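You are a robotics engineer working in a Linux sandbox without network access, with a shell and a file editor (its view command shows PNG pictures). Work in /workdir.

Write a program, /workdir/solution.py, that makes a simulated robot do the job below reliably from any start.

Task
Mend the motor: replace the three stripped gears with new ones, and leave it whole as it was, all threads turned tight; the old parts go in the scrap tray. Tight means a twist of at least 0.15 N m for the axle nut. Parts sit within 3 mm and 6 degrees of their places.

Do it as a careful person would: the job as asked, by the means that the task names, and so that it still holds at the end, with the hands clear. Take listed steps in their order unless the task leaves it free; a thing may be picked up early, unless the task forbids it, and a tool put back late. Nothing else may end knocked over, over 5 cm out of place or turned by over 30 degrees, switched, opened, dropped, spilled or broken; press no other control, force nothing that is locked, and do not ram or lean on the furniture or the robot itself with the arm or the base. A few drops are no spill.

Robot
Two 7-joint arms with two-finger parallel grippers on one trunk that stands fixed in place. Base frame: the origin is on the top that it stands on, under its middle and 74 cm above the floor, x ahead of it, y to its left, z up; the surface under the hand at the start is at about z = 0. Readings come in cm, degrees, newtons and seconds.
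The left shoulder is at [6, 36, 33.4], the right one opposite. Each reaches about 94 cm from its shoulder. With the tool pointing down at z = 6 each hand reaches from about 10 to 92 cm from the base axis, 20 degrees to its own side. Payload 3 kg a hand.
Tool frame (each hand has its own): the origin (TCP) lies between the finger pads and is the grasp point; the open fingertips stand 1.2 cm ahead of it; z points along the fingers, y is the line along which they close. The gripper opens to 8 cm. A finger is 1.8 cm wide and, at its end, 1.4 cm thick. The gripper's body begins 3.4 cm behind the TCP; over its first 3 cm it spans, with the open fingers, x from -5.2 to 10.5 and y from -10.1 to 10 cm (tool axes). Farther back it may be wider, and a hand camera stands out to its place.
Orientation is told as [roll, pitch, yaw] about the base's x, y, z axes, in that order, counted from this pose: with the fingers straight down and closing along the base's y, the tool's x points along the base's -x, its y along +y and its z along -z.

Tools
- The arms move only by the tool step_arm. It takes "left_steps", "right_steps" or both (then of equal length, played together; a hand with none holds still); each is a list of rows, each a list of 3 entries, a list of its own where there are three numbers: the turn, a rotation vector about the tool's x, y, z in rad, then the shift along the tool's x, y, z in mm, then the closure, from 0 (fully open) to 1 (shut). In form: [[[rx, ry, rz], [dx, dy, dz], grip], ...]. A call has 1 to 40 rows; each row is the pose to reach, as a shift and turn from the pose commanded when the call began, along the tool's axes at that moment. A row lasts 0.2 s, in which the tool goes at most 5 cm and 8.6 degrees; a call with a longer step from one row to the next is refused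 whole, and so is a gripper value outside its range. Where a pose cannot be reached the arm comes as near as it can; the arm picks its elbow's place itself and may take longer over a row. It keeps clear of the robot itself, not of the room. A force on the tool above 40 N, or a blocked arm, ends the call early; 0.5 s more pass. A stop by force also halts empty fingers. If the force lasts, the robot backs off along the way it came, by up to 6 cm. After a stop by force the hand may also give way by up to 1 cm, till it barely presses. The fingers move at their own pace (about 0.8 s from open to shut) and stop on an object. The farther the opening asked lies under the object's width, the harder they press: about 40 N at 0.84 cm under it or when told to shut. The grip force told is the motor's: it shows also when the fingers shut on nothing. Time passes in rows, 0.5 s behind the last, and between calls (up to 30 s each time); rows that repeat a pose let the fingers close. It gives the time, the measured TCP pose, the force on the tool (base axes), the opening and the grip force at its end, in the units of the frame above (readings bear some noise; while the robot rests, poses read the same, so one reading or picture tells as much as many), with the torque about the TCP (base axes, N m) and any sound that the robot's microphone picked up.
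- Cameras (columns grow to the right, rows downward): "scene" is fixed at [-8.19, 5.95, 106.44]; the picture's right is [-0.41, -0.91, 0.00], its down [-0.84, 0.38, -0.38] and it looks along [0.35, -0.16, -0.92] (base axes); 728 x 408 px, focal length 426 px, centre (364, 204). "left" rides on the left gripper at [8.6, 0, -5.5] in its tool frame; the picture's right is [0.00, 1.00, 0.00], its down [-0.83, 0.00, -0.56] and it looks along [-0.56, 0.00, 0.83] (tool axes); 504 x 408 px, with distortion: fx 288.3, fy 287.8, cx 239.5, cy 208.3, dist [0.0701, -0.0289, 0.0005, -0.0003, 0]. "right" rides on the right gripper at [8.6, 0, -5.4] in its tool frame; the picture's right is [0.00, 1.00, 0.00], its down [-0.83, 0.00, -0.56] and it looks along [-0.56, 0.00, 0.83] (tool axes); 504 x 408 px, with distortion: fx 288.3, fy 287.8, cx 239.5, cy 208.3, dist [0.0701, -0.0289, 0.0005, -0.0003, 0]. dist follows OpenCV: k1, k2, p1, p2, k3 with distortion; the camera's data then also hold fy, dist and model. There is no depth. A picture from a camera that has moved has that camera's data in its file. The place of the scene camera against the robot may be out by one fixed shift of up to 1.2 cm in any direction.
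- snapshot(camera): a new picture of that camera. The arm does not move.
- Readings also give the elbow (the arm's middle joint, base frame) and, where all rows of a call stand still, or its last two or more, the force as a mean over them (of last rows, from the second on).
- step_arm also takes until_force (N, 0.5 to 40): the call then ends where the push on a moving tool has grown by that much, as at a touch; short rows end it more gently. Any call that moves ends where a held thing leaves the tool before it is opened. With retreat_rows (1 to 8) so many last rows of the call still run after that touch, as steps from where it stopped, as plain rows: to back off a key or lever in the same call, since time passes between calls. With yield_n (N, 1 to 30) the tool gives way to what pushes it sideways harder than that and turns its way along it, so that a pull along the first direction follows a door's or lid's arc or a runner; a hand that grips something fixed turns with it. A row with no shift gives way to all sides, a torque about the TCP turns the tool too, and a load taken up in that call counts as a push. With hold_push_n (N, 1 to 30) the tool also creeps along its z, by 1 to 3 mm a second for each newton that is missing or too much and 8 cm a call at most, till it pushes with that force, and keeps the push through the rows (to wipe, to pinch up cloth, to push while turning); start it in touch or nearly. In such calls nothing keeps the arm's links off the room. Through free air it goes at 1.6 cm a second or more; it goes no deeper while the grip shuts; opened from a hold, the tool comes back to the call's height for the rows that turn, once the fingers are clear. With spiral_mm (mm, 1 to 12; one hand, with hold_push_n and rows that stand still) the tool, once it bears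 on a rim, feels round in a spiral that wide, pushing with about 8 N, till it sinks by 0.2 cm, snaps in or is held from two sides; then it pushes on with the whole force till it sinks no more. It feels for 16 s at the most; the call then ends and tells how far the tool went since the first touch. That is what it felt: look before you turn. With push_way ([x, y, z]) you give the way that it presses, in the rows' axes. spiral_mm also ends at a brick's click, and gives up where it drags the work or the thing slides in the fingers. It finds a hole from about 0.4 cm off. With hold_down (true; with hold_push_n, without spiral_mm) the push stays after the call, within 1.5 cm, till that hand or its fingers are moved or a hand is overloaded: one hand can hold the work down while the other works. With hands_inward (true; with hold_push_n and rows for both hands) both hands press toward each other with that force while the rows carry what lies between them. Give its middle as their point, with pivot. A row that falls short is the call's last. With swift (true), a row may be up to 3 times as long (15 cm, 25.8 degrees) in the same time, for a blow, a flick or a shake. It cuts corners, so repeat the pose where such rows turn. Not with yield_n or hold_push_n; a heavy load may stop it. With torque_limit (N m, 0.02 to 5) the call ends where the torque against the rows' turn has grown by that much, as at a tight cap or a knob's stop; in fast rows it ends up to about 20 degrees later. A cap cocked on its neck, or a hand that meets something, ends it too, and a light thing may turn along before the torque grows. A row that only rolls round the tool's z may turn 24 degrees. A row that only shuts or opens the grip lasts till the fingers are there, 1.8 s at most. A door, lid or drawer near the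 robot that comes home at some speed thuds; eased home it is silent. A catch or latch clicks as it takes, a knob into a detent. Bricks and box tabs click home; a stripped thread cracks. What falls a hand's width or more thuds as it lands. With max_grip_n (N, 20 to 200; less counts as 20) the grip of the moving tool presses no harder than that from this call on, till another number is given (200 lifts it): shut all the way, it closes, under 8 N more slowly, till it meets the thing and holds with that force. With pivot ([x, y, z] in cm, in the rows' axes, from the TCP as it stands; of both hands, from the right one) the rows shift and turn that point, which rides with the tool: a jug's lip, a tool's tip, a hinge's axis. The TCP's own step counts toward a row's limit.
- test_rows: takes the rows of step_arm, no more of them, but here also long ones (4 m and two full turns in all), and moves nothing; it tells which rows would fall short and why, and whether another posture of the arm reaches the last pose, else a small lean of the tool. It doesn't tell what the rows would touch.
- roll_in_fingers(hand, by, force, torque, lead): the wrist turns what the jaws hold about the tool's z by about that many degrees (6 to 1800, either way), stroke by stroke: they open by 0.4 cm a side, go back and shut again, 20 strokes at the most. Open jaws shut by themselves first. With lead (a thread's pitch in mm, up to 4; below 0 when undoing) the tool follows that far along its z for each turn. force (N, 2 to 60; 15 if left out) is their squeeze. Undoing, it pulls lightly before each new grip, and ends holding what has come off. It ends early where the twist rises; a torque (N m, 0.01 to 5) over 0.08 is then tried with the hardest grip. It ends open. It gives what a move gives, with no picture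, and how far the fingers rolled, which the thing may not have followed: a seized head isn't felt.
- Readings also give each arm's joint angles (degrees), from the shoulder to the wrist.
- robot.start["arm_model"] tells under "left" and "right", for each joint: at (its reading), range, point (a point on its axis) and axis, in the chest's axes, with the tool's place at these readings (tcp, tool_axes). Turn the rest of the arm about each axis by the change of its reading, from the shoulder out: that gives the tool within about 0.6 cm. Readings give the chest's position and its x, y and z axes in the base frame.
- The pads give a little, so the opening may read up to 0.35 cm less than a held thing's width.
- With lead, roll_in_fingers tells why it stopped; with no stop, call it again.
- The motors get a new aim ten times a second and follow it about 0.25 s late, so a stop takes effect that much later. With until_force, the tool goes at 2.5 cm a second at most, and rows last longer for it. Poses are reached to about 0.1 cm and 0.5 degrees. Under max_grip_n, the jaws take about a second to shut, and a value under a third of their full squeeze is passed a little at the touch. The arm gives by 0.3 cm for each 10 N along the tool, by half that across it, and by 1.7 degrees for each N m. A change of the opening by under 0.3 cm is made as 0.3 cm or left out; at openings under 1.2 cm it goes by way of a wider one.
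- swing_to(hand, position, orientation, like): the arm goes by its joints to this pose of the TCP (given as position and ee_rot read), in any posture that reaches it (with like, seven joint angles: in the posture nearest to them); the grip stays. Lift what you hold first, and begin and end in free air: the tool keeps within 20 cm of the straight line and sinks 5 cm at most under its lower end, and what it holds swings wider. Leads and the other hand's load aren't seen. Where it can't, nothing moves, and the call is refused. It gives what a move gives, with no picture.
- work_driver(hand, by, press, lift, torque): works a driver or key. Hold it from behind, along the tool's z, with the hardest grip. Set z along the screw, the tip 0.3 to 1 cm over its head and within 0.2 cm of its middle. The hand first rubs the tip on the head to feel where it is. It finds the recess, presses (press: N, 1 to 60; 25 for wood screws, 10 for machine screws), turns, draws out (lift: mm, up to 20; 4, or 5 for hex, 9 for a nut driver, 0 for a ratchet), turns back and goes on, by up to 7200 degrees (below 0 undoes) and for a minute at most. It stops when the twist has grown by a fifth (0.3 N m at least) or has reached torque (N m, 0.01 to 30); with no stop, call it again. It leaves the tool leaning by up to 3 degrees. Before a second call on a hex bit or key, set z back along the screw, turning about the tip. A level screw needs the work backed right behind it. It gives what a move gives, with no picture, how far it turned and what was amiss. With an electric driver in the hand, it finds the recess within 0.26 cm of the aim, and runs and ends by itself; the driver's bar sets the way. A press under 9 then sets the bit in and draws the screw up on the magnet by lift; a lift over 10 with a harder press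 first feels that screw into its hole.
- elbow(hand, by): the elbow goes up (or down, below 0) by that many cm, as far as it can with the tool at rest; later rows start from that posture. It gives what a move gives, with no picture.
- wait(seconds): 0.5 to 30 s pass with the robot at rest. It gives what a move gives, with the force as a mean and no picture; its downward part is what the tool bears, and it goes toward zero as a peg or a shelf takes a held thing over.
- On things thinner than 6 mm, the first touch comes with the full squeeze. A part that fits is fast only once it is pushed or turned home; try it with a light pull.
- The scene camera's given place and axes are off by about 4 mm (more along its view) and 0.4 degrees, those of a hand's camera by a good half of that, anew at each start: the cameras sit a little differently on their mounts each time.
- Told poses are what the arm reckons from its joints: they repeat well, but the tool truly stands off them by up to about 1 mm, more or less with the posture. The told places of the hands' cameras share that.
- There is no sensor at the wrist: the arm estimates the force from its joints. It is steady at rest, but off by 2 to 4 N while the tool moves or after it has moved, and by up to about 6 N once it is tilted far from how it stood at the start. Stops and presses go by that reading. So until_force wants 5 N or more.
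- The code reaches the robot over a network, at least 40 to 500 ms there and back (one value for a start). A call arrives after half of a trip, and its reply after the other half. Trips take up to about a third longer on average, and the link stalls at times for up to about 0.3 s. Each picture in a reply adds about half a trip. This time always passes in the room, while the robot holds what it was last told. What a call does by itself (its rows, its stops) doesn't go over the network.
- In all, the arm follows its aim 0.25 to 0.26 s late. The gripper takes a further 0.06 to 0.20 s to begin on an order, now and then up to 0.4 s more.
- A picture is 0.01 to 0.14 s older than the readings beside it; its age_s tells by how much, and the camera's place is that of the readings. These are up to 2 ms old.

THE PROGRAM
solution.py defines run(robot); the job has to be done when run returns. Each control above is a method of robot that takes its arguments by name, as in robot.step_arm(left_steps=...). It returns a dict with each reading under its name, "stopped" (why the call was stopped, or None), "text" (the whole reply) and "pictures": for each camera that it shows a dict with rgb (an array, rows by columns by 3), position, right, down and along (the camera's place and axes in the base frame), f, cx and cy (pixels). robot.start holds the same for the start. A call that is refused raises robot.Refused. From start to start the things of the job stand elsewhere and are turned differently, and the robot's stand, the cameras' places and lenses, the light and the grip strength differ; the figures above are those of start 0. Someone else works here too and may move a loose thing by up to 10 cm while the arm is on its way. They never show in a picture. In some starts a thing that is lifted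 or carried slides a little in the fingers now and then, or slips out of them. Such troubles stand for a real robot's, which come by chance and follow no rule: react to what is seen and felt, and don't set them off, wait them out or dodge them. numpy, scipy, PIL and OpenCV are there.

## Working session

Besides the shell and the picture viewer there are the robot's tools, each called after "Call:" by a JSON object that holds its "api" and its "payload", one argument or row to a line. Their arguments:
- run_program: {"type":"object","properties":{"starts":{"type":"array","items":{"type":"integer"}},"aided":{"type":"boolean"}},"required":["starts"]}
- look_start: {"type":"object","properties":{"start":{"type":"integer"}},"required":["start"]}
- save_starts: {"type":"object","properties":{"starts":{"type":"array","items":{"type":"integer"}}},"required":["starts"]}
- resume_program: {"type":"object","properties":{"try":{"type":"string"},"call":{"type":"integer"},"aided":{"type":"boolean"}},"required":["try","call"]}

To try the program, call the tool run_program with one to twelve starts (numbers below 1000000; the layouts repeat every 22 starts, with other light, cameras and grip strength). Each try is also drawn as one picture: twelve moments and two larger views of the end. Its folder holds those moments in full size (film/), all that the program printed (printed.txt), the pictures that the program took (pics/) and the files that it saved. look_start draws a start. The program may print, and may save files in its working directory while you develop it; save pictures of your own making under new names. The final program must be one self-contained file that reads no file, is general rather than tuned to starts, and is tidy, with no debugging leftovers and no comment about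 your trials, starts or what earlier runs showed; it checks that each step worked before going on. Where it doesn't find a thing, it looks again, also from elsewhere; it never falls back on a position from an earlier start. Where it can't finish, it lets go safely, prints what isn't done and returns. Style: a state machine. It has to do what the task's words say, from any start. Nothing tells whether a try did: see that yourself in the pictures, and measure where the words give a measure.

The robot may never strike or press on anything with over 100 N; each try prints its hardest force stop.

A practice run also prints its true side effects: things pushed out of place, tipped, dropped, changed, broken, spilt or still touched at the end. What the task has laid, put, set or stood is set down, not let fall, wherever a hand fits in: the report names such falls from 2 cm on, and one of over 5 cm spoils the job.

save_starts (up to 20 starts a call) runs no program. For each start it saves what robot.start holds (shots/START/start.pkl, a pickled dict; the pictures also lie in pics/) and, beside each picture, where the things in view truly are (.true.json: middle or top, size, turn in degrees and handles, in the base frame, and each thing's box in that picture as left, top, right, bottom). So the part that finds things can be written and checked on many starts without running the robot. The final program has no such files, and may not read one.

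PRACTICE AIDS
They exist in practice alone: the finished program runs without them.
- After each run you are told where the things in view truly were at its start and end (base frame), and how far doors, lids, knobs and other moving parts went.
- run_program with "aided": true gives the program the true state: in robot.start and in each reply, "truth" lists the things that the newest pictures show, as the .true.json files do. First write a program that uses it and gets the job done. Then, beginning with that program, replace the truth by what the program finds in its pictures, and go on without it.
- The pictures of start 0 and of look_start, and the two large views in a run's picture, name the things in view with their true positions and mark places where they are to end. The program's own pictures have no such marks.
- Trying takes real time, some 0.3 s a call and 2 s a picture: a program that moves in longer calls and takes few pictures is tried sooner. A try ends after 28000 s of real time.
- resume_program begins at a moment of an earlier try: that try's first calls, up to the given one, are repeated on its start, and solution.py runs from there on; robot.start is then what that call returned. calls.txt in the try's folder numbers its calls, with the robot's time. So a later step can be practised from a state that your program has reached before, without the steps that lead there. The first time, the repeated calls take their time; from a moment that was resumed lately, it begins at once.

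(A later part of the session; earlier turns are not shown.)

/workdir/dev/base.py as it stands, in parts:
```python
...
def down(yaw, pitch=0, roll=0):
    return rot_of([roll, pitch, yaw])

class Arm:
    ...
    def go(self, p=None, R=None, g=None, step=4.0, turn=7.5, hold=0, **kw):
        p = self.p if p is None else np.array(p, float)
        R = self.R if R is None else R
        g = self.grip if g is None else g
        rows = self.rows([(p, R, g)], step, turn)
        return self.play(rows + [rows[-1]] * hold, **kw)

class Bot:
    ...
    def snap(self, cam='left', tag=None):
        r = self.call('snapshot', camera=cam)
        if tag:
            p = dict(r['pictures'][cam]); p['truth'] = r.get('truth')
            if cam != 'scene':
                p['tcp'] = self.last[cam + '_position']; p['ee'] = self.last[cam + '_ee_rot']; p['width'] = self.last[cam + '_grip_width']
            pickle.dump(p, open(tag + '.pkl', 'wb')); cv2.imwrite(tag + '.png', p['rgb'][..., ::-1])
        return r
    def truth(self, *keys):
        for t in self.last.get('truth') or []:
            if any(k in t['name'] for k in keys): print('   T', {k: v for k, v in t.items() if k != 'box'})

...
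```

```bash
cd /workdir; ls; ls dev; ls runs; cat dev/base.py; cat dev/kin.py; cat solution.py
```

```text
dev
pics
runs
shots
solution.py
start0
v
__pycache__
base.py
explore1.py
kin.py
mont.py
003_start0
004_start4
005_start4
006_start4
007_start4
008_start4
009_start4
010_start0
011_start0
012_start0
import numpy as np, cv2, pickle
from scipy.spatial.transform import Rotation as Rot

R0 = np.diag([-1.0, 1.0, -1.0])
def rot_of(rpy):
    return Rot.from_euler('xyz', rpy, degrees=True).as_matrix() @ R0
def down(yaw, pitch=0, roll=0):
    return rot_of([roll, pitch, yaw])

class Arm:
    def __init__(self, bot, name):
        self.bot, self.name = bot, name
        self.grip = 0.0
        self.sync()
    def sync(self):
        self.p, self.R = self.pos(), self.rot()
    def rd(self, k): return self.bot.last[self.name + '_' + k]
    def pos(self): return np.array(self.rd('position'), float)
    def rot(self): return rot_of(self.rd('ee_rot'))
    def rows(self, pts, step=4.0, turn=7.5):
        rows = []
        p0, R0_ = self.p, self.R
        for p, R, g in pts:
            rv = Rot.from_matrix(R0_.T @ R).as_rotvec()
            n = max(1, int(np.ceil(max(np.linalg.norm(p - p0) / step, np.degrees(np.linalg.norm(rv)) / turn))))
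            for i in range(1, n + 1):
                pi = p0 + (p - p0) * i / n
                Ri = R0_ @ Rot.from_rotvec(rv * i / n).as_matrix()
                rows.append((pi, Ri, g))
            p0, R0_ = p, R
        return rows
    def enc(self, rows):
        return [[Rot.from_matrix(self.R.T @ R).as_rotvec().tolist(), (10 * self.R.T @ (p - self.p)).tolist(), float(g)] for p, R, g in rows]
    def play(self, rows, **kw):
        while rows:
            part, rows = rows[:20], rows[20:]
            r = self.bot.call('step_arm', **{self.name + '_steps': self.enc(part)}, **kw)
            self.grip = part[-1][2]
            if r['stopped'] or 'out of reach' in r['text']:
                self.sync(); return r
            self.p, self.R = part[-1][0], part[-1][1]
        return r
    def go(self, p=None, R=None, g=None, step=4.0, turn=7.5, hold=0, **kw):
        p = self.p if p is None else np.array(p, float)
        R = self.R if R is None else R
        g = self.grip if g is None else g
        rows = self.rows([(p, R, g)], step, turn)
        return self.play(rows + [rows[-1]] * hold, **kw)

class Bot:
    def __init__(self, robot):
        self.robot = robot; self.last = dict(robot.start); self.n = 0
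        self.L, self.Rr = Arm(self, 'left'), Arm(self, 'right')
    def call(self, name, **kw):
        r = getattr(self.robot, name)(**kw)
        self.last.update(r); self.n += 1
        hand = kw.get('hand') or ('left' if 'left_steps' in kw else 'right' if 'right_steps' in kw else None)
        msg = ''
        if hand and hand + '_position' in r:
            msg = ' '.join(str(r[hand + '_' + k]) for k in ('position', 'ee_rot', 'force', 'torque', 'grip_width', 'grip_force', 'joint angles'))
        std = ('t:', 'chest', 'taken') + tuple(h + k for h in ('left', 'right') for k in ('_position', '_ee_rot', '_force:', '_torque', '_grip_', '_joint', '_elbow', ' joints allow'))
        extra = [l for l in r['text'].split('\n') if not l.startswith(std)]
        print('##', self.n, r.get('t'), name, {k: v for k, v in kw.items() if 'steps' not in k and k != 'hand'}, msg, 'STOP ' + r['stopped'] if r['stopped'] else '', extra or '')
        return r

    def snap(self, cam='left', tag=None):
        r = self.call('snapshot', camera=cam)
        if tag:
            p = dict(r['pictures'][cam]); p['truth'] = r.get('truth')
            if cam != 'scene':
                p['tcp'] = self.last[cam + '_position']; p['ee'] = self.last[cam + '_ee_rot']; p['width'] = self.last[cam + '_grip_width']
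            pickle.dump(p, open(tag + '.pkl', 'wb')); cv2.imwrite(tag + '.png', p['rgb'][..., ::-1])
        return r
    def truth(self, *keys):
        for t in self.last.get('truth') or []:
            if any(k in t['name'] for k in keys): print('   T', {k: v for k, v in t.items() if k != 'box'})

import re
from kin import fk, ik
def test(b,A,pts):
    rows=A.rows([(np.array(p,float),R,0.25) for p,R in pts],step=100,turn=100)
    t=b.robot.test_rows(**{A.name+'_steps':A.enc(rows)})['text']
    if 'every row' in t: return 'ok'
    m=re.search(r'\(row (\d+): (.*?); short by ([\d.]+)',t)
    return f"r{m[1]}:{m[2].replace('the arm would meet the ','')[:14]}:{m[3]}"+('+' if 'another posture' in t else '')
def rpy_of(R): return Rot.from_matrix(R@R0).as_euler('xyz',degrees=True).tolist()
def swing(b,A,j=None,p=None,R=None):
    if p is None: p,R=fk(j,A.name)
    kw={} if j is None else {'like':[float(x) for x in j]}
    try: b.call('swing_to',hand=A.name,position=[float(x) for x in p],orientation=rpy_of(R),**kw)
    except b.robot.Refused as e:
        print('REFUSED',e); return False
    A.sync(); return True
import numpy as np, pickle
from scipy.spatial.transform import Rotation as Rot
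from scipy.optimize import least_squares
R0 = np.diag([-1.0, 1.0, -1.0])
def rot_of(rpy): return Rot.from_euler('xyz', rpy, degrees=True).as_matrix() @ R0
def down(yaw, pitch=0, roll=0): return rot_of([roll, pitch, yaw])
LO=np.array([-164,-99,-164,6,-164,-33,-209.]); HI=np.array([164,99,164,174,164,179,119.])
A=[0,0,0,8.25,-8.25,0,8.8]; D=[33.4,0,31.6,0,38.4,0,0]; AL=np.radians([0,-90,90,90,-90,90,90])
def frames(j,side):
    s=1 if side=='right' else -1
    q=np.radians([s*j[0],j[1],s*j[2],-j[3],s*j[4],180-j[5],s*j[6]])
    T=np.eye(4); T[:3,3]=[6,-36*s,0]; out=[]
    for i in range(7):
        c,sn,ca,sa=np.cos(q[i]),np.sin(q[i]),np.cos(AL[i]),np.sin(AL[i])
        T=T@np.array([[c,-sn,0,A[i]],[sn*ca,c*ca,-sa,-D[i]*sa],[sn*sa,c*sa,ca,D[i]*ca],[0,0,0,1]]); out.append(T)
    out.append(T@np.array([[-1,0,0,0],[0,-1,0,0],[0,0,1,20.7],[0,0,0,1]]))
    return out
def fk(j,side):
    T=frames(j,side)[-1]; return T[:3,3],T[:3,:3]
def caps(j,side):
    F=frames(j,side); P=lambda i,p:F[i][:3,:3]@np.array(p,float)+F[i][:3,3]
    s=1 if side=='right' else -1
    C={}
    C['l0']=(np.array([6,-36*s,3.]),np.array([6,-36*s,9.]),7.0)
    C['l0b']=(np.array([3,-27*s,3.]),np.array([9,-27*s,3.]),6.5)
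    C['l1']=(np.array([6,-36*s,14.]),np.array([6,-36*s,30.]),6.0)
    C['l2']=(P(1,[0,0,-7]),P(1,[0,0,7]),6.0)
    C['l3']=(P(2,[0,0,-26]),P(2,[0,0,-7]),6.0)
    C['l4']=(P(3,[0,0,-6]),P(3,[0,0,6]),6.0)
    C['l5']=(P(4,[0,0,-31]),P(4,[0,0,-21]),6.0)
    C['l5b']=(P(4,[0,6,-20]),P(4,[0,8,-1]),4.0)
    C['l6']=(P(5,[0,0,-8]),P(5,[0,0,1]),5.0)
    C['l7']=(P(6,[0,0,-4]),P(6,[0,0,7]),4.6)
    C['hand']=(P(7,[0,-7.5,-6.5]),P(7,[0,7.5,-6.5]),3.3)
    C['cam']=(P(7,[3,0,-9]),P(7,[9,0,-6]),2.0)
    C['box']=(P(7,[-3.6,0,-6]),P(7,[-3.6,0,-8]),2.0)
    return C
POLE={'pole':(np.array([0,0,12.]),np.array([-8,0,85.]),3.0),'br':(np.array([-4,0,10.]),np.array([5,0,10.]),3.5)}
def segd(a,b,c,d):
    u,v,w=b-a,d-c,a-c
    A_,B,C_,D_,E=u@u,u@v,v@v,u@w,v@w
    den=A_*C_-B*B
    s=np.clip((B*E-C_*D_)/den,0,1) if den>1e-9 else 0.
    t=np.clip((B*s+E)/C_,0,1); s=np.clip((B*t-D_)/A_,0,1)
    return np.linalg.norm(w+s*u-t*v)
def clear(C1,C2,k1=None,k2=None):
    return min((segd(a[0],a[1],b[0],b[1])-a[2]-b[2],n,m) for n,a in C1.items() if k1 is None or n in k1 for m,b in C2.items() if k2 is None or m in k2)
MOV=['l4','l5','l5b','l6','l7','hand','cam','box']
def selfclear(C): return min(clear(C,C,['l5b','l6','l7','hand','cam','box'],['l0','l0b','l1','l2']),clear(C,POLE,MOV+['l3']))
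def ik(p,R,side,seed,fix=None):
    def res(j):
        pp,RR=fk(j,side)
        r=np.r_[pp-p,20*Rot.from_matrix(RR@R.T).as_rotvec(),1e-4*(j-seed)]
        return r if fix is None else np.r_[r,0.3*(j[fix[0]]-fix[1])]
    o=least_squares(res,np.clip(seed,LO+.1,HI-.1),bounds=(LO,HI),x_scale=30,max_nfev=60)
    return o.x,np.linalg.norm(o.fun[:6])
if __name__=='__main__':
    for i in (0,2,10):
        s=pickle.load(open(f'/workdir/shots/{i}/start.pkl','rb'))
        for h in ('left','right'):
            p,R=fk(s[h+'_joint angles'],h); print(p.round(2),s[h+'_position'],Rot.from_matrix(R@R0).as_euler('xyz',degrees=True).round(1))
    for j in ([29.0, -23.0, 52.7, 162.7, 31.4, 36.4, 114.1],[29.5, 0.4, 27.6, 149.9, -43.8, 24.6, 96.5]):
        p,R=fk(j,'left'); print(p.round(2),Rot.from_matrix(R@R0).as_euler('xyz',degrees=True).round(1))
import sys,time,re; sys.path.insert(0,'/workdir/dev')
from base import *
def run(robot):
    b=Bot(robot); L=b.L; R=b.Rr
    R.go([38,-36,62],down(0))
    L.go([30,0,34],down(-90)); L.go([27,-12,25],down(-180))
    for j in ([0,-35,0,108,0,107,0],[15,-35,-15,108,0,107,0],[30,-35,-35,108,0,107,0],[45,-35,-60,108,0,107,0],[0,-70,0,108,0,140,0],[15,-70,-15,108,0,140,0],[0,0,0,60,0,120,0]):
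        if not swing(b,R,j): continue
        for p in ([22.3,-39.6],[27,-41],[21.5,-35.7],[22.5,-35.5],[24,-35.6]):
            print('L',p,[(lean,test(b,L,[([p[0]+3,p[1],12],down(-180,lean)),(p+[7],down(-180,lean)),(p+[3.6],down(-180,lean))])) for lean in (0,-10,-20)])
```

View /workdir/start0/pics/000_scene.png

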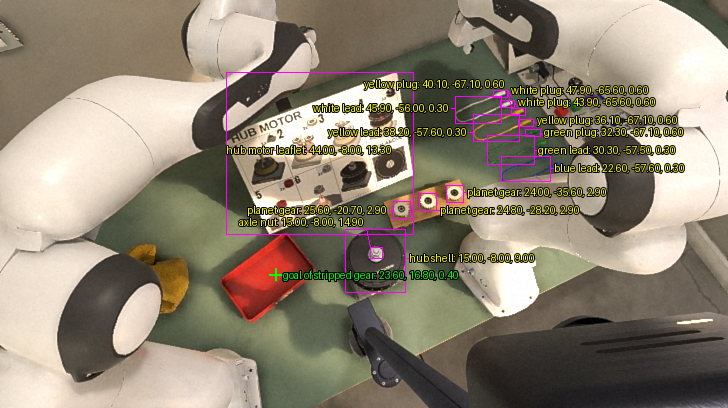

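```bash
cd /workdir; ls -lt v | head -50; ls runs/008_start4 runs/009_start4 runs/007_start4; tail -30 runs/008_start4/printed.txt | cut -c1-400
```

```text
total 13884
-rw-r--r-- 1 agent agent 1576913 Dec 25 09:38 a.png
-rw-r--r-- 1 agent agent 2229638 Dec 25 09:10 b.png
-rw-r--r-- 1 agent agent 1493531 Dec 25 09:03 z0.png
-rw-r--r-- 1 agent agent  894935 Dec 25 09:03 m18.png
-rw-r--r-- 1 agent agent 2638599 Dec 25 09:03 m12.png
-rw-r--r-- 1 agent agent 2600192 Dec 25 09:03 m6.png
-rw-r--r-- 1 agent agent 2769552 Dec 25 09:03 m0.png
runs/007_start4:
c0.pkl
c0.png
c1.pkl
c1.png
c2.pkl
c2.png
c3.pkl
c3.png
c4.pkl
c4.png
c5.pkl
c5.png
c6.pkl
c6.png
c7.pkl
c7.png
c8.pkl
c8.png
c9.pkl
c9.png
calls.txt
d0.pkl
d0.png
d1.pkl
d1.png
d2.pkl
d2.png
d3.pkl
d3.png
d4.pkl
d4.png
film
film.png
pics
printed.txt
solution.py

runs/008_start4:
c4.pkl
c4.png
calls.txt
e0.pkl
e0.png
e0s.pkl
e0s.png
e1.pkl
e1.png
e2.pkl
e2.png
e3.pkl
e3.png
e4.pkl
e4.png
e5.pkl
e5.png
film
film.png
pics
printed.txt
solution.py

runs/009_start4:
calls.txt
film
film.png
h0.pkl
h0.png
h1.pkl
h1.png
h2.pkl
h2.png
pics
printed.txt
solution.py
## 7 295.7 step_arm {} [53.98, 36.02, 14.0] [0.1, 0.2, -90.0] [1.4, 0.6, -1.4] [0.14, 0.17, 0.01] 6.37 0.0  
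## 8 None snapshot {'camera': 'left'}   
   T {'name': 'hub shell', 'centre': [54.2, 35.9, 4.0], 'size': [13.9, 13.9, 8.0], 'yaw': -90.0, 'tilt': 0, 'foot_top_z': [0.0, 8.0]}
## 9 297.5 step_arm {} [53.99, 36.07, 24.0] [0.1, 0.2, -90.0] [1.5, -0.4, -0.8] [0.11, 0.3, 0.07] 6.37 0.0  
## 10 300.0 step_arm {} [29.96, 32.09, 23.96] [0.3, 0.5, -90.1] [-0.1, 2.4, -1.8] [-0.01, 0.08, 0.12] 6.37 0.1  
## 11 302.6 step_arm {} [15.88, 4.24, 22.17] [0.2, 0.3, -90.0] [1.6, 0.4, -3.4] [0.11, 0.17, -0.01] 7.99 0.1  ["left hand out of reach, approached as far as the arm can: row 9 (row 9: the arm would meet the robot's body; short by 2.3 cm and 0.0 degrees)"]
## 12 None snapshot {'camera': 'left'}   
## 13 None snapshot {'camera': 'scene'}   
## 14 305.3 step_arm {} [15.93, -1.88, 19.17] [0.2, 0.5, -90.0] [2.5, 0.6, -1.3] [-0.06, 0.31, -0.04] 7.99 0.1  
## 15 None snapshot {'camera': 'left'}   
   T {'name': 'planet gear', 'centre': [23.6, -14.4, 2.9], 'size': [4.3, 4.3, 1.2], 'yaw': -95.0, 'tilt': 0, 'foot_top_z': [2.3, 3.5]}
   T {'name': 'planet gear', 'centre': [22.9, -21.8, 2.9], 'size': [4.3, 4.3, 1.2], 'yaw': -64.0, 'tilt': 0, 'foot_top_z': [2.3, 3.5]}
   T {'name': 'planet gear', 'centre': [22.2, -29.3, 2.9], 'size': [4.3, 4.3, 1.2], 'yaw': -33.0, 'tilt': 0, 'foot_top_z': [2.3, 3.5]}
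   T {'name': 'retaining plate', 'centre': [14.1, 2.0, 10.3], 'size': [7.6, 6.9, 1.4], 'yaw': -90.0, 'tilt': 0, 'foot_top_z': [9.6, 11.0]}
   T {'name': 'stripped gear', 'centre': [11.6, 2.0, 8.9], 'size': [4.3, 4.3, 1.2], 'yaw': -180.0, 'tilt': 0, 'foot_top_z': [8.3, 9.5]}
   T {'name': 'stripped gear', 'centre': [16.7, -0.9, 8.9], 'size': [4.3, 4.3, 1.2], 'yaw': -60.0, 'tilt': 0, 'foot_top_z': [8.3, 9.5]}
   T {'name': 'stripped gear', 'centre': [16.7, 4.9, 8.9], 'size': [4.3, 4.3, 1.2], 'yaw': 60.0, 'tilt': 0, 'foot_top_z': [8.3, 9.5]}
   T {'name': 'hub motor core', 'centre': [15.0, 2.0, 8.0], 'size': [14.0, 12.2, 15.9], 'yaw': -90.0, 'tilt': 0, 'foot_top_z': [0.0, 15.9]}
   T {'name': 'gear board', 'centre': [22.9, -21.8, 1.5], 'size': [22.0, 8.0, 2.9], 'yaw': -95.0, 'tilt': 0, 'foot_top_z': [0.0, 2.9]}
## 16 307.2 step_arm {} [15.92, -3.8, 15.2] [0.2, 0.4, -90.0] [-0.3, 0.1, 0.5] [-0.07, 0.14, -0.04] 7.99 0.1  
## 17 None snapshot {'camera': 'left'}   
## 18 308.6 step_arm {} [15.96, -3.84, 19.22] [0.2, 0.1, -90.0] [0.9, 0.4, 0.9] [0.17, 0.23, 0.01] 7.99 0.0  
## 19 311.0 step_arm {} [11.93, -1.78, 19.17] [0.0, 0.0, -130.1] [2.0, 0.3, -2.7] [-0.02, 0.19, 0.04] 7.99 0.1  
## 20 None snapshot {'camera': 'left'}   
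## 21 313.5 step_arm {} [15.95, 4.19, 19.17] [-0.1, -0.2, 179.8] [1.3, 1.9, 0.4] [-0.13, 0.33, 0.24] 7.99 0.0  
## 22 None snapshot {'camera': 'left'}   
## 23 314.9 step_arm {} [15.95, 4.2, 15.17] [0.0, 0.1, 179.8] [2.1, -0.1, -0.6] [0.11, 0.22, 0.09] 7.99 0.0  
## 24 None snapshot {'camera': 'left'}   
## 25 316.3 step_arm {} [15.92, 4.24, 19.14] [0.2, 0.2, 179.7] [-0.2, 0.3, -1.3] [0.16, 0.15, -0.01] 7.99 0.1  
[{'name': 'planet gear', 'centre': [23.6, -14.4, 2.9], 'size': [4.3, 4.3, 1.2], 'yaw': -95.0, 'tilt': 0, 'foot_top_z': [2.3, 3.5]}, {'name': 'planet gear', 'centre': [22.9, -21.8, 2.9], 'size': [4.3, 4.3, 1.2], 'yaw': -64.0, 'tilt': 0, 'foot_top_z': [2.3, 3.5]}, {'name': 'planet gear', 'centre': [22.2, -29.3, 2.9], 'size': [4.3, 4.3, 1.2], 'yaw': -33.0, 'tilt': 0, 'foot_top_z': [2.3, 3.5]}, {'name
```

```bash
cd /workdir; cat dev/mont.py; python dev/mont.py v/a.png 3 1.3 runs/008_start4/e0.png runs/008_start4/e1.png runs/008_start4/e2.png runs/008_start4/e3.png runs/008_start4/e4.png runs/008_start4/e5.png; cat runs/006_start4/solution.py runs/007_start4/solution.py runs/008_start4/solution.py; python -c "
import json
d=json.load(open('shots/4/pics/000_scene.true.json')) if __import__('os').path.exists('shots/4/pics/000_scene.true.json') else None
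print(d)"; ls shots/4 shots/4/*
```

```text
import sys, cv2, numpy as np
def mont(files, out, cols=3, scale=1.0, crop=None):
    ims=[cv2.imread(f) if isinstance(f,str) else f for f in files]
    if crop: ims=[i[crop[1]:crop[3],crop[0]:crop[2]] for i in ims]
    if scale!=1: ims=[cv2.resize(i,None,fx=scale,fy=scale,interpolation=cv2.INTER_CUBIC if scale>1 else cv2.INTER_AREA) for i in ims]
    h=max(i.shape[0] for i in ims); w=max(i.shape[1] for i in ims)
    rows=(len(ims)+cols-1)//cols
    M=np.zeros((rows*h,cols*w,3),np.uint8)
    for k,i in enumerate(ims):
        i=i.copy()
        if isinstance(files[k],str): cv2.putText(i,files[k].split('/')[-1][:-4],(3,12),0,0.4,(0,255,255),1)
        M[k//cols*h:k//cols*h+i.shape[0],k%cols*w:k%cols*w+i.shape[1]]=i
    cv2.imwrite(out,M)
if __name__=='__main__':
    mont(sys.argv[4:],sys.argv[1],int(sys.argv[2]),float(sys.argv[3]))
import sys; sys.path.insert(0,'/workdir/dev')
from base import *
def run(robot):
    b=Bot(robot); L=b.L
    c=np.array([15,2,0.])
    L.go(c+[0,0,16.4],down(-90),g=0.55)
    for i in range(3):
        r=b.call('roll_in_fingers',hand='left',by=-1080,force=30,lead=-1.5); L.sync()
        print(r['text'])
        b.snap('left',f'b{i}'); b.truth('nut','spacer')
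        if L.rd('grip_force')>5: break
import sys; sys.path.insert(0,'/workdir/dev')
from base import *
def run(robot):
    b=Bot(robot); L=b.L; L.grip=1.0
    c=np.array([15,2,0.])
    b.snap('left','c0')
    L.go(c+[0,0,21]); b.snap('left','c1')
    L.go(c+[0,0,24],down(-90)); b.snap('left','c2')
    L.go([30,30,24],down(-90))
    L.go([38,40,20],down(-90)); b.snap('left','c3')
    L.go([38,40,4])
    L.go([38,40,1.2],until_force=6); b.truth('nut')
    L.go(g=0.5); L.go([38,40,6]); b.snap('left','c4'); b.truth('nut')
    L.go([38,40,24]);L.go([25,20,24]); L.go(c+[0,0,22]); 
    L.go(c+[0,0,18]);b.snap('left','c5')
    L.go(c+[0,0,14.4]); L.go(g=1.0); b.snap('left','c6')
    L.go(c+[0,0,19],step=1); b.snap('left','c7'); b.truth('spacer')
    L.go(c+[0,0,24]); L.go([30,30,24]); L.go([38,34,20]); L.go([38,34,4]); L.go([38,34,1.0],until_force=6)
    L.go(g=0.5); L.go([38,34,6]); b.snap('left','c8'); b.truth('nut','spacer')
    L.go([38,34,24]);L.go([25,20,24]); L.go(c+[0,0,22],g=0.3); 
    L.go(c+[0,0,18]);b.snap('left','c9')
    L.go(c+[0,0,13.0],step=1); b.snap('left','d0')
    L.go(g=1.0,max_grip_n=60); b.snap('left','d1'); b.truth('shell')
    b.call('wait',seconds=0.5)
    L.go(c+[0,0,14],step=0.5); b.call('wait',seconds=0.5); b.snap('left','d2'); b.truth('shell')
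    L.go(c+[0,0,26],step=1); b.call('wait',seconds=0.5); b.snap('left','d3'); b.snap('scene','d4');b.truth('shell','gear','carr','core')
    print(b.last['truth'])
import sys; sys.path.insert(0,'/workdir/dev')
from base import *
def run(robot):
    b=Bot(robot); L=b.L; L.grip=1.0
    c=np.array([15,2,0.])
    L.go([25,20,26],down(-90),step=2.5); L.go([40,36,26],step=2.5); L.go([54,36,26],step=2.5); L.go([54,36,10],step=2.5)
    L.go([54,36,7.5],until_force=8); b.truth('shell')
    L.go(g=0.2); L.go([54,36,14]); b.snap('left','c4'); b.truth('shell')
    L.go([54,36,24]);L.go([30,32,24]); L.go(c+[0,0,22],g=0); b.snap('left','e0'); b.snap('scene','e0s')
    L.go(c+[0,-6,19]);b.snap('left','e1'); b.truth('gear','carr','plate','core','spider')
    L.go(c+[0,-8,15]);b.snap('left','e2')
    L.go(c+[0,-8,19]);
    L.go(c+[-4,-6,19],down(-130));b.snap('left','e3')
    L.go(c+[0,0,19],down(-180));b.snap('left','e4')
    L.go(c+[0,0,15],down(-180));b.snap('left','e5')
    L.go(c+[0,0,19],down(-180));
    print(b.last['truth'])
{'time_s': 0.0, 'things': [{'name': 'planet gear', 'centre': [23.6, -14.4, 2.9], 'size': [4.3, 4.3, 1.2], 'yaw': -95.0, 'tilt': 0, 'foot_top_z': [2.3, 3.5], 'box': [406, 263, 424, 281]}, {'name': 'planet gear', 'centre': [22.9, -21.8, 2.9], 'size': [4.3, 4.3, 1.2], 'yaw': -64.0, 'tilt': 0, 'foot_top_z': [2.3, 3.5], 'box': [436, 264, 455, 283]}, {'name': 'planet gear', 'centre': [22.2, -29.3, 2.9], 'size': [4.3, 4.3, 1.2], 'yaw': -33.0, 'tilt': 0, 'foot_top_z': [2.3, 3.5], 'box': [467, 266, 485, 284]}, {'name': 'hub shell', 'centre': [15.0, 2.0, 9.0], 'size': [13.9, 13.9, 8.0], 'yaw': -90.0, 'tilt': 0, 'foot_top_z': [5.0, 13.0], 'box': [317, 271, 380, 337]}, {'name': 'axle nut', 'centre': [15.0, 2.0, 14.9], 'size': [2.5, 2.5, 1.2], 'yaw': -90.0, 'tilt': 0, 'foot_top_z':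 [14.3, 15.5], 'box': [342, 290, 354, 302]}, {'name': 'mot scrap', 'top': [24.6, 22.5, 0.4], 'size': [19.4, 12.4], 'yaw': -101.0}, {'name': 'hub motor leaflet', 'centre': [44.0, 2.0, 13.3], 'size': [42.0, 19.3, 26.5], 'yaw': -90.0, 'tilt': 0, 'foot_top_z': [0.0, 26.5], 'box': [249, 128, 436, 240]}]}
shots/4/start.pkl

shots/4:
pics
start.pkl

shots/4/pics:
000_left.json
000_left.png
000_left.true.json
000_right.json
000_right.png
000_right.true.json
000_scene.json
000_scene.png
000_scene.true.json
```

View /workdir/v/a.png

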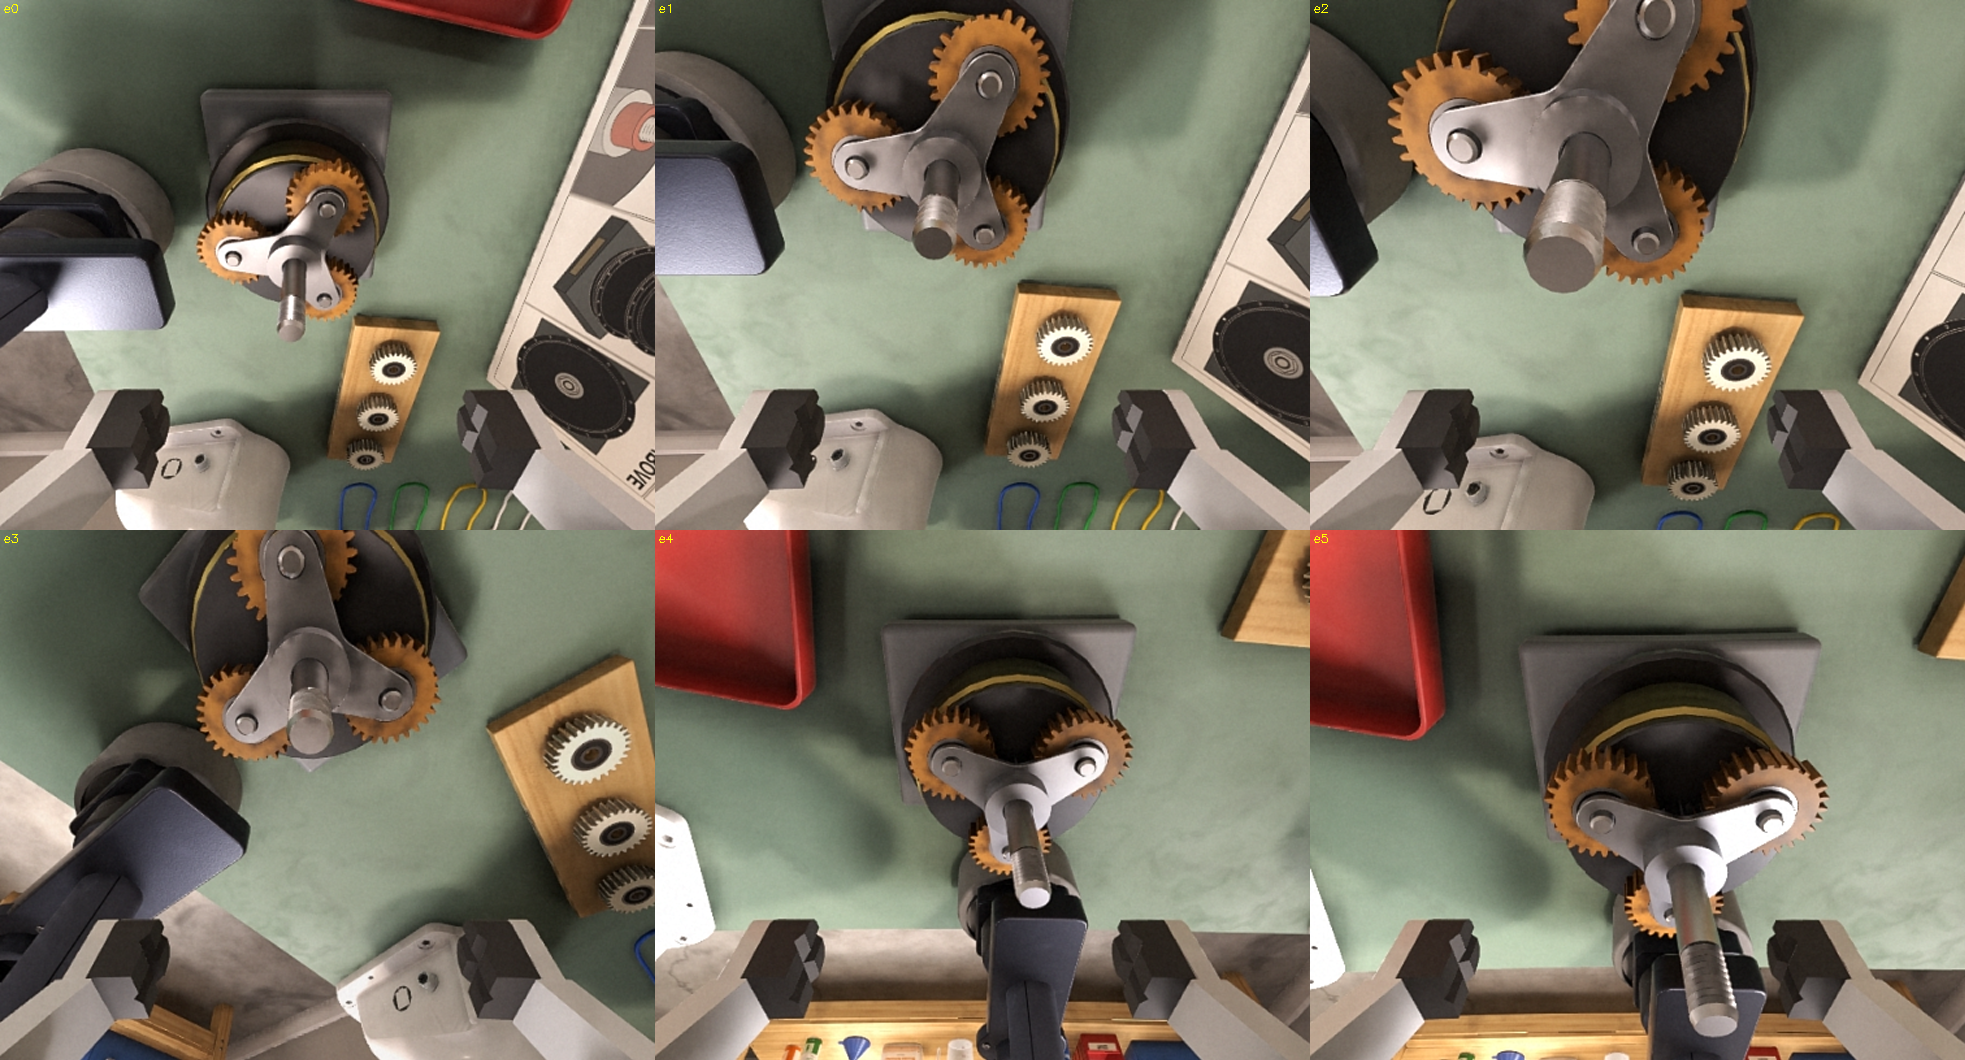

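```bash
cd /workdir; cat > solution.py <<'E'
import sys; sys.path.insert(0,'/workdir/dev')
from base import *
def run(robot):
    b=Bot(robot); L=b.L; L.grip=0.0
    c=np.array([15,2,0.])
    L.go(c+[3,0,22]); L.go(c+[3,0,22],down(-90)); L.go(c+[3,0,22],down(0),g=0.55)
    Rt=down(0,40)
    print(Rt)
    L.go(c+[0,0,20],Rt); b.snap('left','p0')
    L.go(c+[0.1,0,14],Rt); b.snap('left','p1')
    L.go(c+[0.1,0,11.5],Rt,step=0.15,until_force=6); b.snap('left','p2'); b.truth('plate')
    L.go(g=1.0); b.snap('left','p3'); b.truth('plate')
    L.go(L.p+[0,0,2],step=0.5); b.snap('left','p4'); b.truth('plate')
    L.go(L.p+[0,0,7],step=1); b.snap('left','p5'); b.truth('plate','stripped')
    L.go([27,2,20]); L.go([27,2,4]); b.snap('left','p6');b.truth('plate')
    L.go([27,2,1.5],step=0.15,until_force=6); b.snap('left','p7');b.truth('plate')
    L.go(g=0.55); L.go([27,2,8]); b.snap('left','p8');b.truth('plate')
    L.go([27,2,20]); L.go([24,2,20],down(0)); b.snap('left','p9')
    L.go([20,2,20],down(-90));L.go([15,2,19],down(-180)); b.snap('left','q0')
    L.go([19,2,17.5],down(-180)); b.snap('left','q1'); b.truth('stripped')
E
```

```text
(no output)
```

Call:
{"api": "resume_program", "payload": {
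  "try": "008_start4",
  "call": 92,
  "aided": true
}}

```text
start 4: the program ran to its end; ended at 362 s after 31 calls; force stops 0; side effects: none; picture: runs/013_start4/film.png
truly, at the start (base frame, cm): planet gear middle [23.6, -14.4, 2.9], turned -95.0 degrees; planet gear middle [22.9, -21.8, 2.9], turned -64.0 degrees; planet gear middle [22.2, -29.3, 2.9], turned -33.0 degrees; hub shell middle [15.0, 2.0, 9.0], turned -90.0 degrees; axle nut middle [15.0, 2.0, 14.9], turned -90.0 degrees; mot scrap top [24.6, 22.5, 0.4], turned -101.0 degrees; hub motor leaflet middle [44.0, 2.0, 13.3], turned -90.0 degrees
truly, at the end (base frame, cm): planet gear middle [23.6, -14.4, 2.9], turned -95.0 degrees; planet gear middle [22.9, -21.8, 2.9], turned -64.0 degrees; planet gear middle [22.2, -29.3, 2.9], turned -33.0 degrees; retaining plate middle [26.0, 2.0, 0.7], turned -90.0 degrees; hub shell middle [54.2, 35.9, 4.0], turned -90.0 degrees; axle spacer middle [38.0, 33.9, 0.7], turned -90.0 degrees; axle nut middle [38.0, 40.0, 0.6], turned -91.0 degrees; stripped gear middle [11.6, 2.0, 8.9], turned -180.0 degrees; stripped gear middle [16.7, -0.9, 8.9], turned -60.0 degrees; stripped gear middle [16.7, 4.9, 8.9], turned 60.0 degrees; mot scrap top [24.6, 22.5, 0.4], turned -101.0 degrees; hub motor core middle [15.0, 2.0, 8.0], turned -90.0 degrees; scrap tray middle [24.6, 22.5, 1.5], turned -101.0 degrees; hub motor leaflet middle [45.6, 1.9, 13.3], turned -90.0 degrees; gear board middle [22.9, -21.8, 1.5], turned -95.0 degrees
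4 39.0 [-0.2, 39.8, 43.3, 135.6, 0.3, 44.6, 43.2] STOP stopped in row 16 (left hand): the force on the tool changed by as much as was asked; the commanded pose now lies on the row's line, as far along as the tool got ['the left wrist leant on something, up to 6 N', "stopped in row 16 (left hand): the force on the tool changed by as much as was asked; the commanded pose now lies on the row's line, as far along as the tool got"]
## 20 None snapshot {'camera': 'left'}   
   T {'name': 'retaining plate', 'centre': [26.0, 2.0, 0.7], 'size': [7.6, 6.9, 1.4], 'yaw': -90.0, 'tilt': 0, 'foot_top_z': [0.0, 1.4]}
## 21 348.3 step_arm {} [26.98, 1.96, 1.94] [0.1, 40.1, 0.4] [-1.7, 0.7, -0.5] [-0.16, -0.1, 0.19] 3.64 0.0 [-0.2, 39.8, 43.3, 135.6, 0.3, 44.6, 43.2]  ['left_mean force: [-1.74, 0.8, -0.46]', 'right_mean force: [1.07, -0.56, 2.9]']
## 22 349.4 step_arm {} [27.01, 2.11, 7.95] [0.2, 39.9, 0.5] [0.6, 0.2, -1.4] [-0.19, 0.16, 0.12] 3.64 0.1 [-6.4, 30.2, 51.1, 138.3, 6.3, 51.0, 41.8]  
## 23 None snapshot {'camera': 'left'}   
   T {'name': 'retaining plate', 'centre': [26.0, 2.0, 0.7], 'size': [7.6, 6.9, 1.4], 'yaw': -90.0, 'tilt': 0, 'foot_top_z': [0.0, 1.4]}
## 24 351.2 step_arm {} [27.04, 2.08, 19.98] [0.0, 39.8, 0.3] [-0.3, -1.3, -1.0] [-0.07, -0.02, -0.12] 3.64 0.1 [-20.4, 6.6, 66.9, 137.2, 24.0, 70.3, 33.9]  
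## 25 353.1 step_arm {} [24.02, 2.07, 20.0] [0.2, 0.2, -0.1] [2.0, -0.6, -0.9] [0.25, 0.21, -0.01] 3.64 0.0 [-2.7, -36.4, 69.0, 154.3, 45.6, 51.0, 28.9]  
## 26 None snapshot {'camera': 'left'}   
## 27 356.7 step_arm {} [20.02, 2.08, 19.99] [-0.1, 0.0, -90.2] [-0.8, 1.8, -0.7] [-0.19, 0.06, 0.01] 3.64 0.0 [18.2, -28.6, 54.0, 158.8, 33.9, 44.2, -47.3]  
## 28 359.9 step_arm {} [15.12, 2.11, 19.03] [-0.1, -0.1, 179.7] [-0.2, 1.3, -0.7] [-0.03, 0.09, 0.05] 3.64 0.0 [39.4, -24.6, 40.2, 162.7, 25.1, 39.4, -123.3]  
## 29 None snapshot {'camera': 'left'}   
## 30 361.5 step_arm {} [19.08, 2.15, 17.45] [-0.2, -0.3, 179.9] [2.7, -0.2, 0.6] [-0.01, 0.31, -0.03] 3.64 0.1 [34.0, -18.2, 38.7, 161.5, 20.3, 34.9, -125.7]  
## 31 None snapshot {'camera': 'left'}   
   T {'name': 'stripped gear', 'centre': [11.6, 2.0, 8.9], 'size': [4.3, 4.3, 1.2], 'yaw': -180.0, 'tilt': 0, 'foot_top_z': [8.3, 9.5]}
   T {'name': 'stripped gear', 'centre': [16.7, -0.9, 8.9], 'size': [4.3, 4.3, 1.2], 'yaw': -60.0, 'tilt': 0, 'foot_top_z': [8.3, 9.5]}
   T {'name': 'stripped gear', 'centre': [16.7, 4.9, 8.9], 'size': [4.3, 4.3, 1.2], 'yaw': 60.0, 'tilt': 0, 'foot_top_z': [8.3, 9.5]}
```

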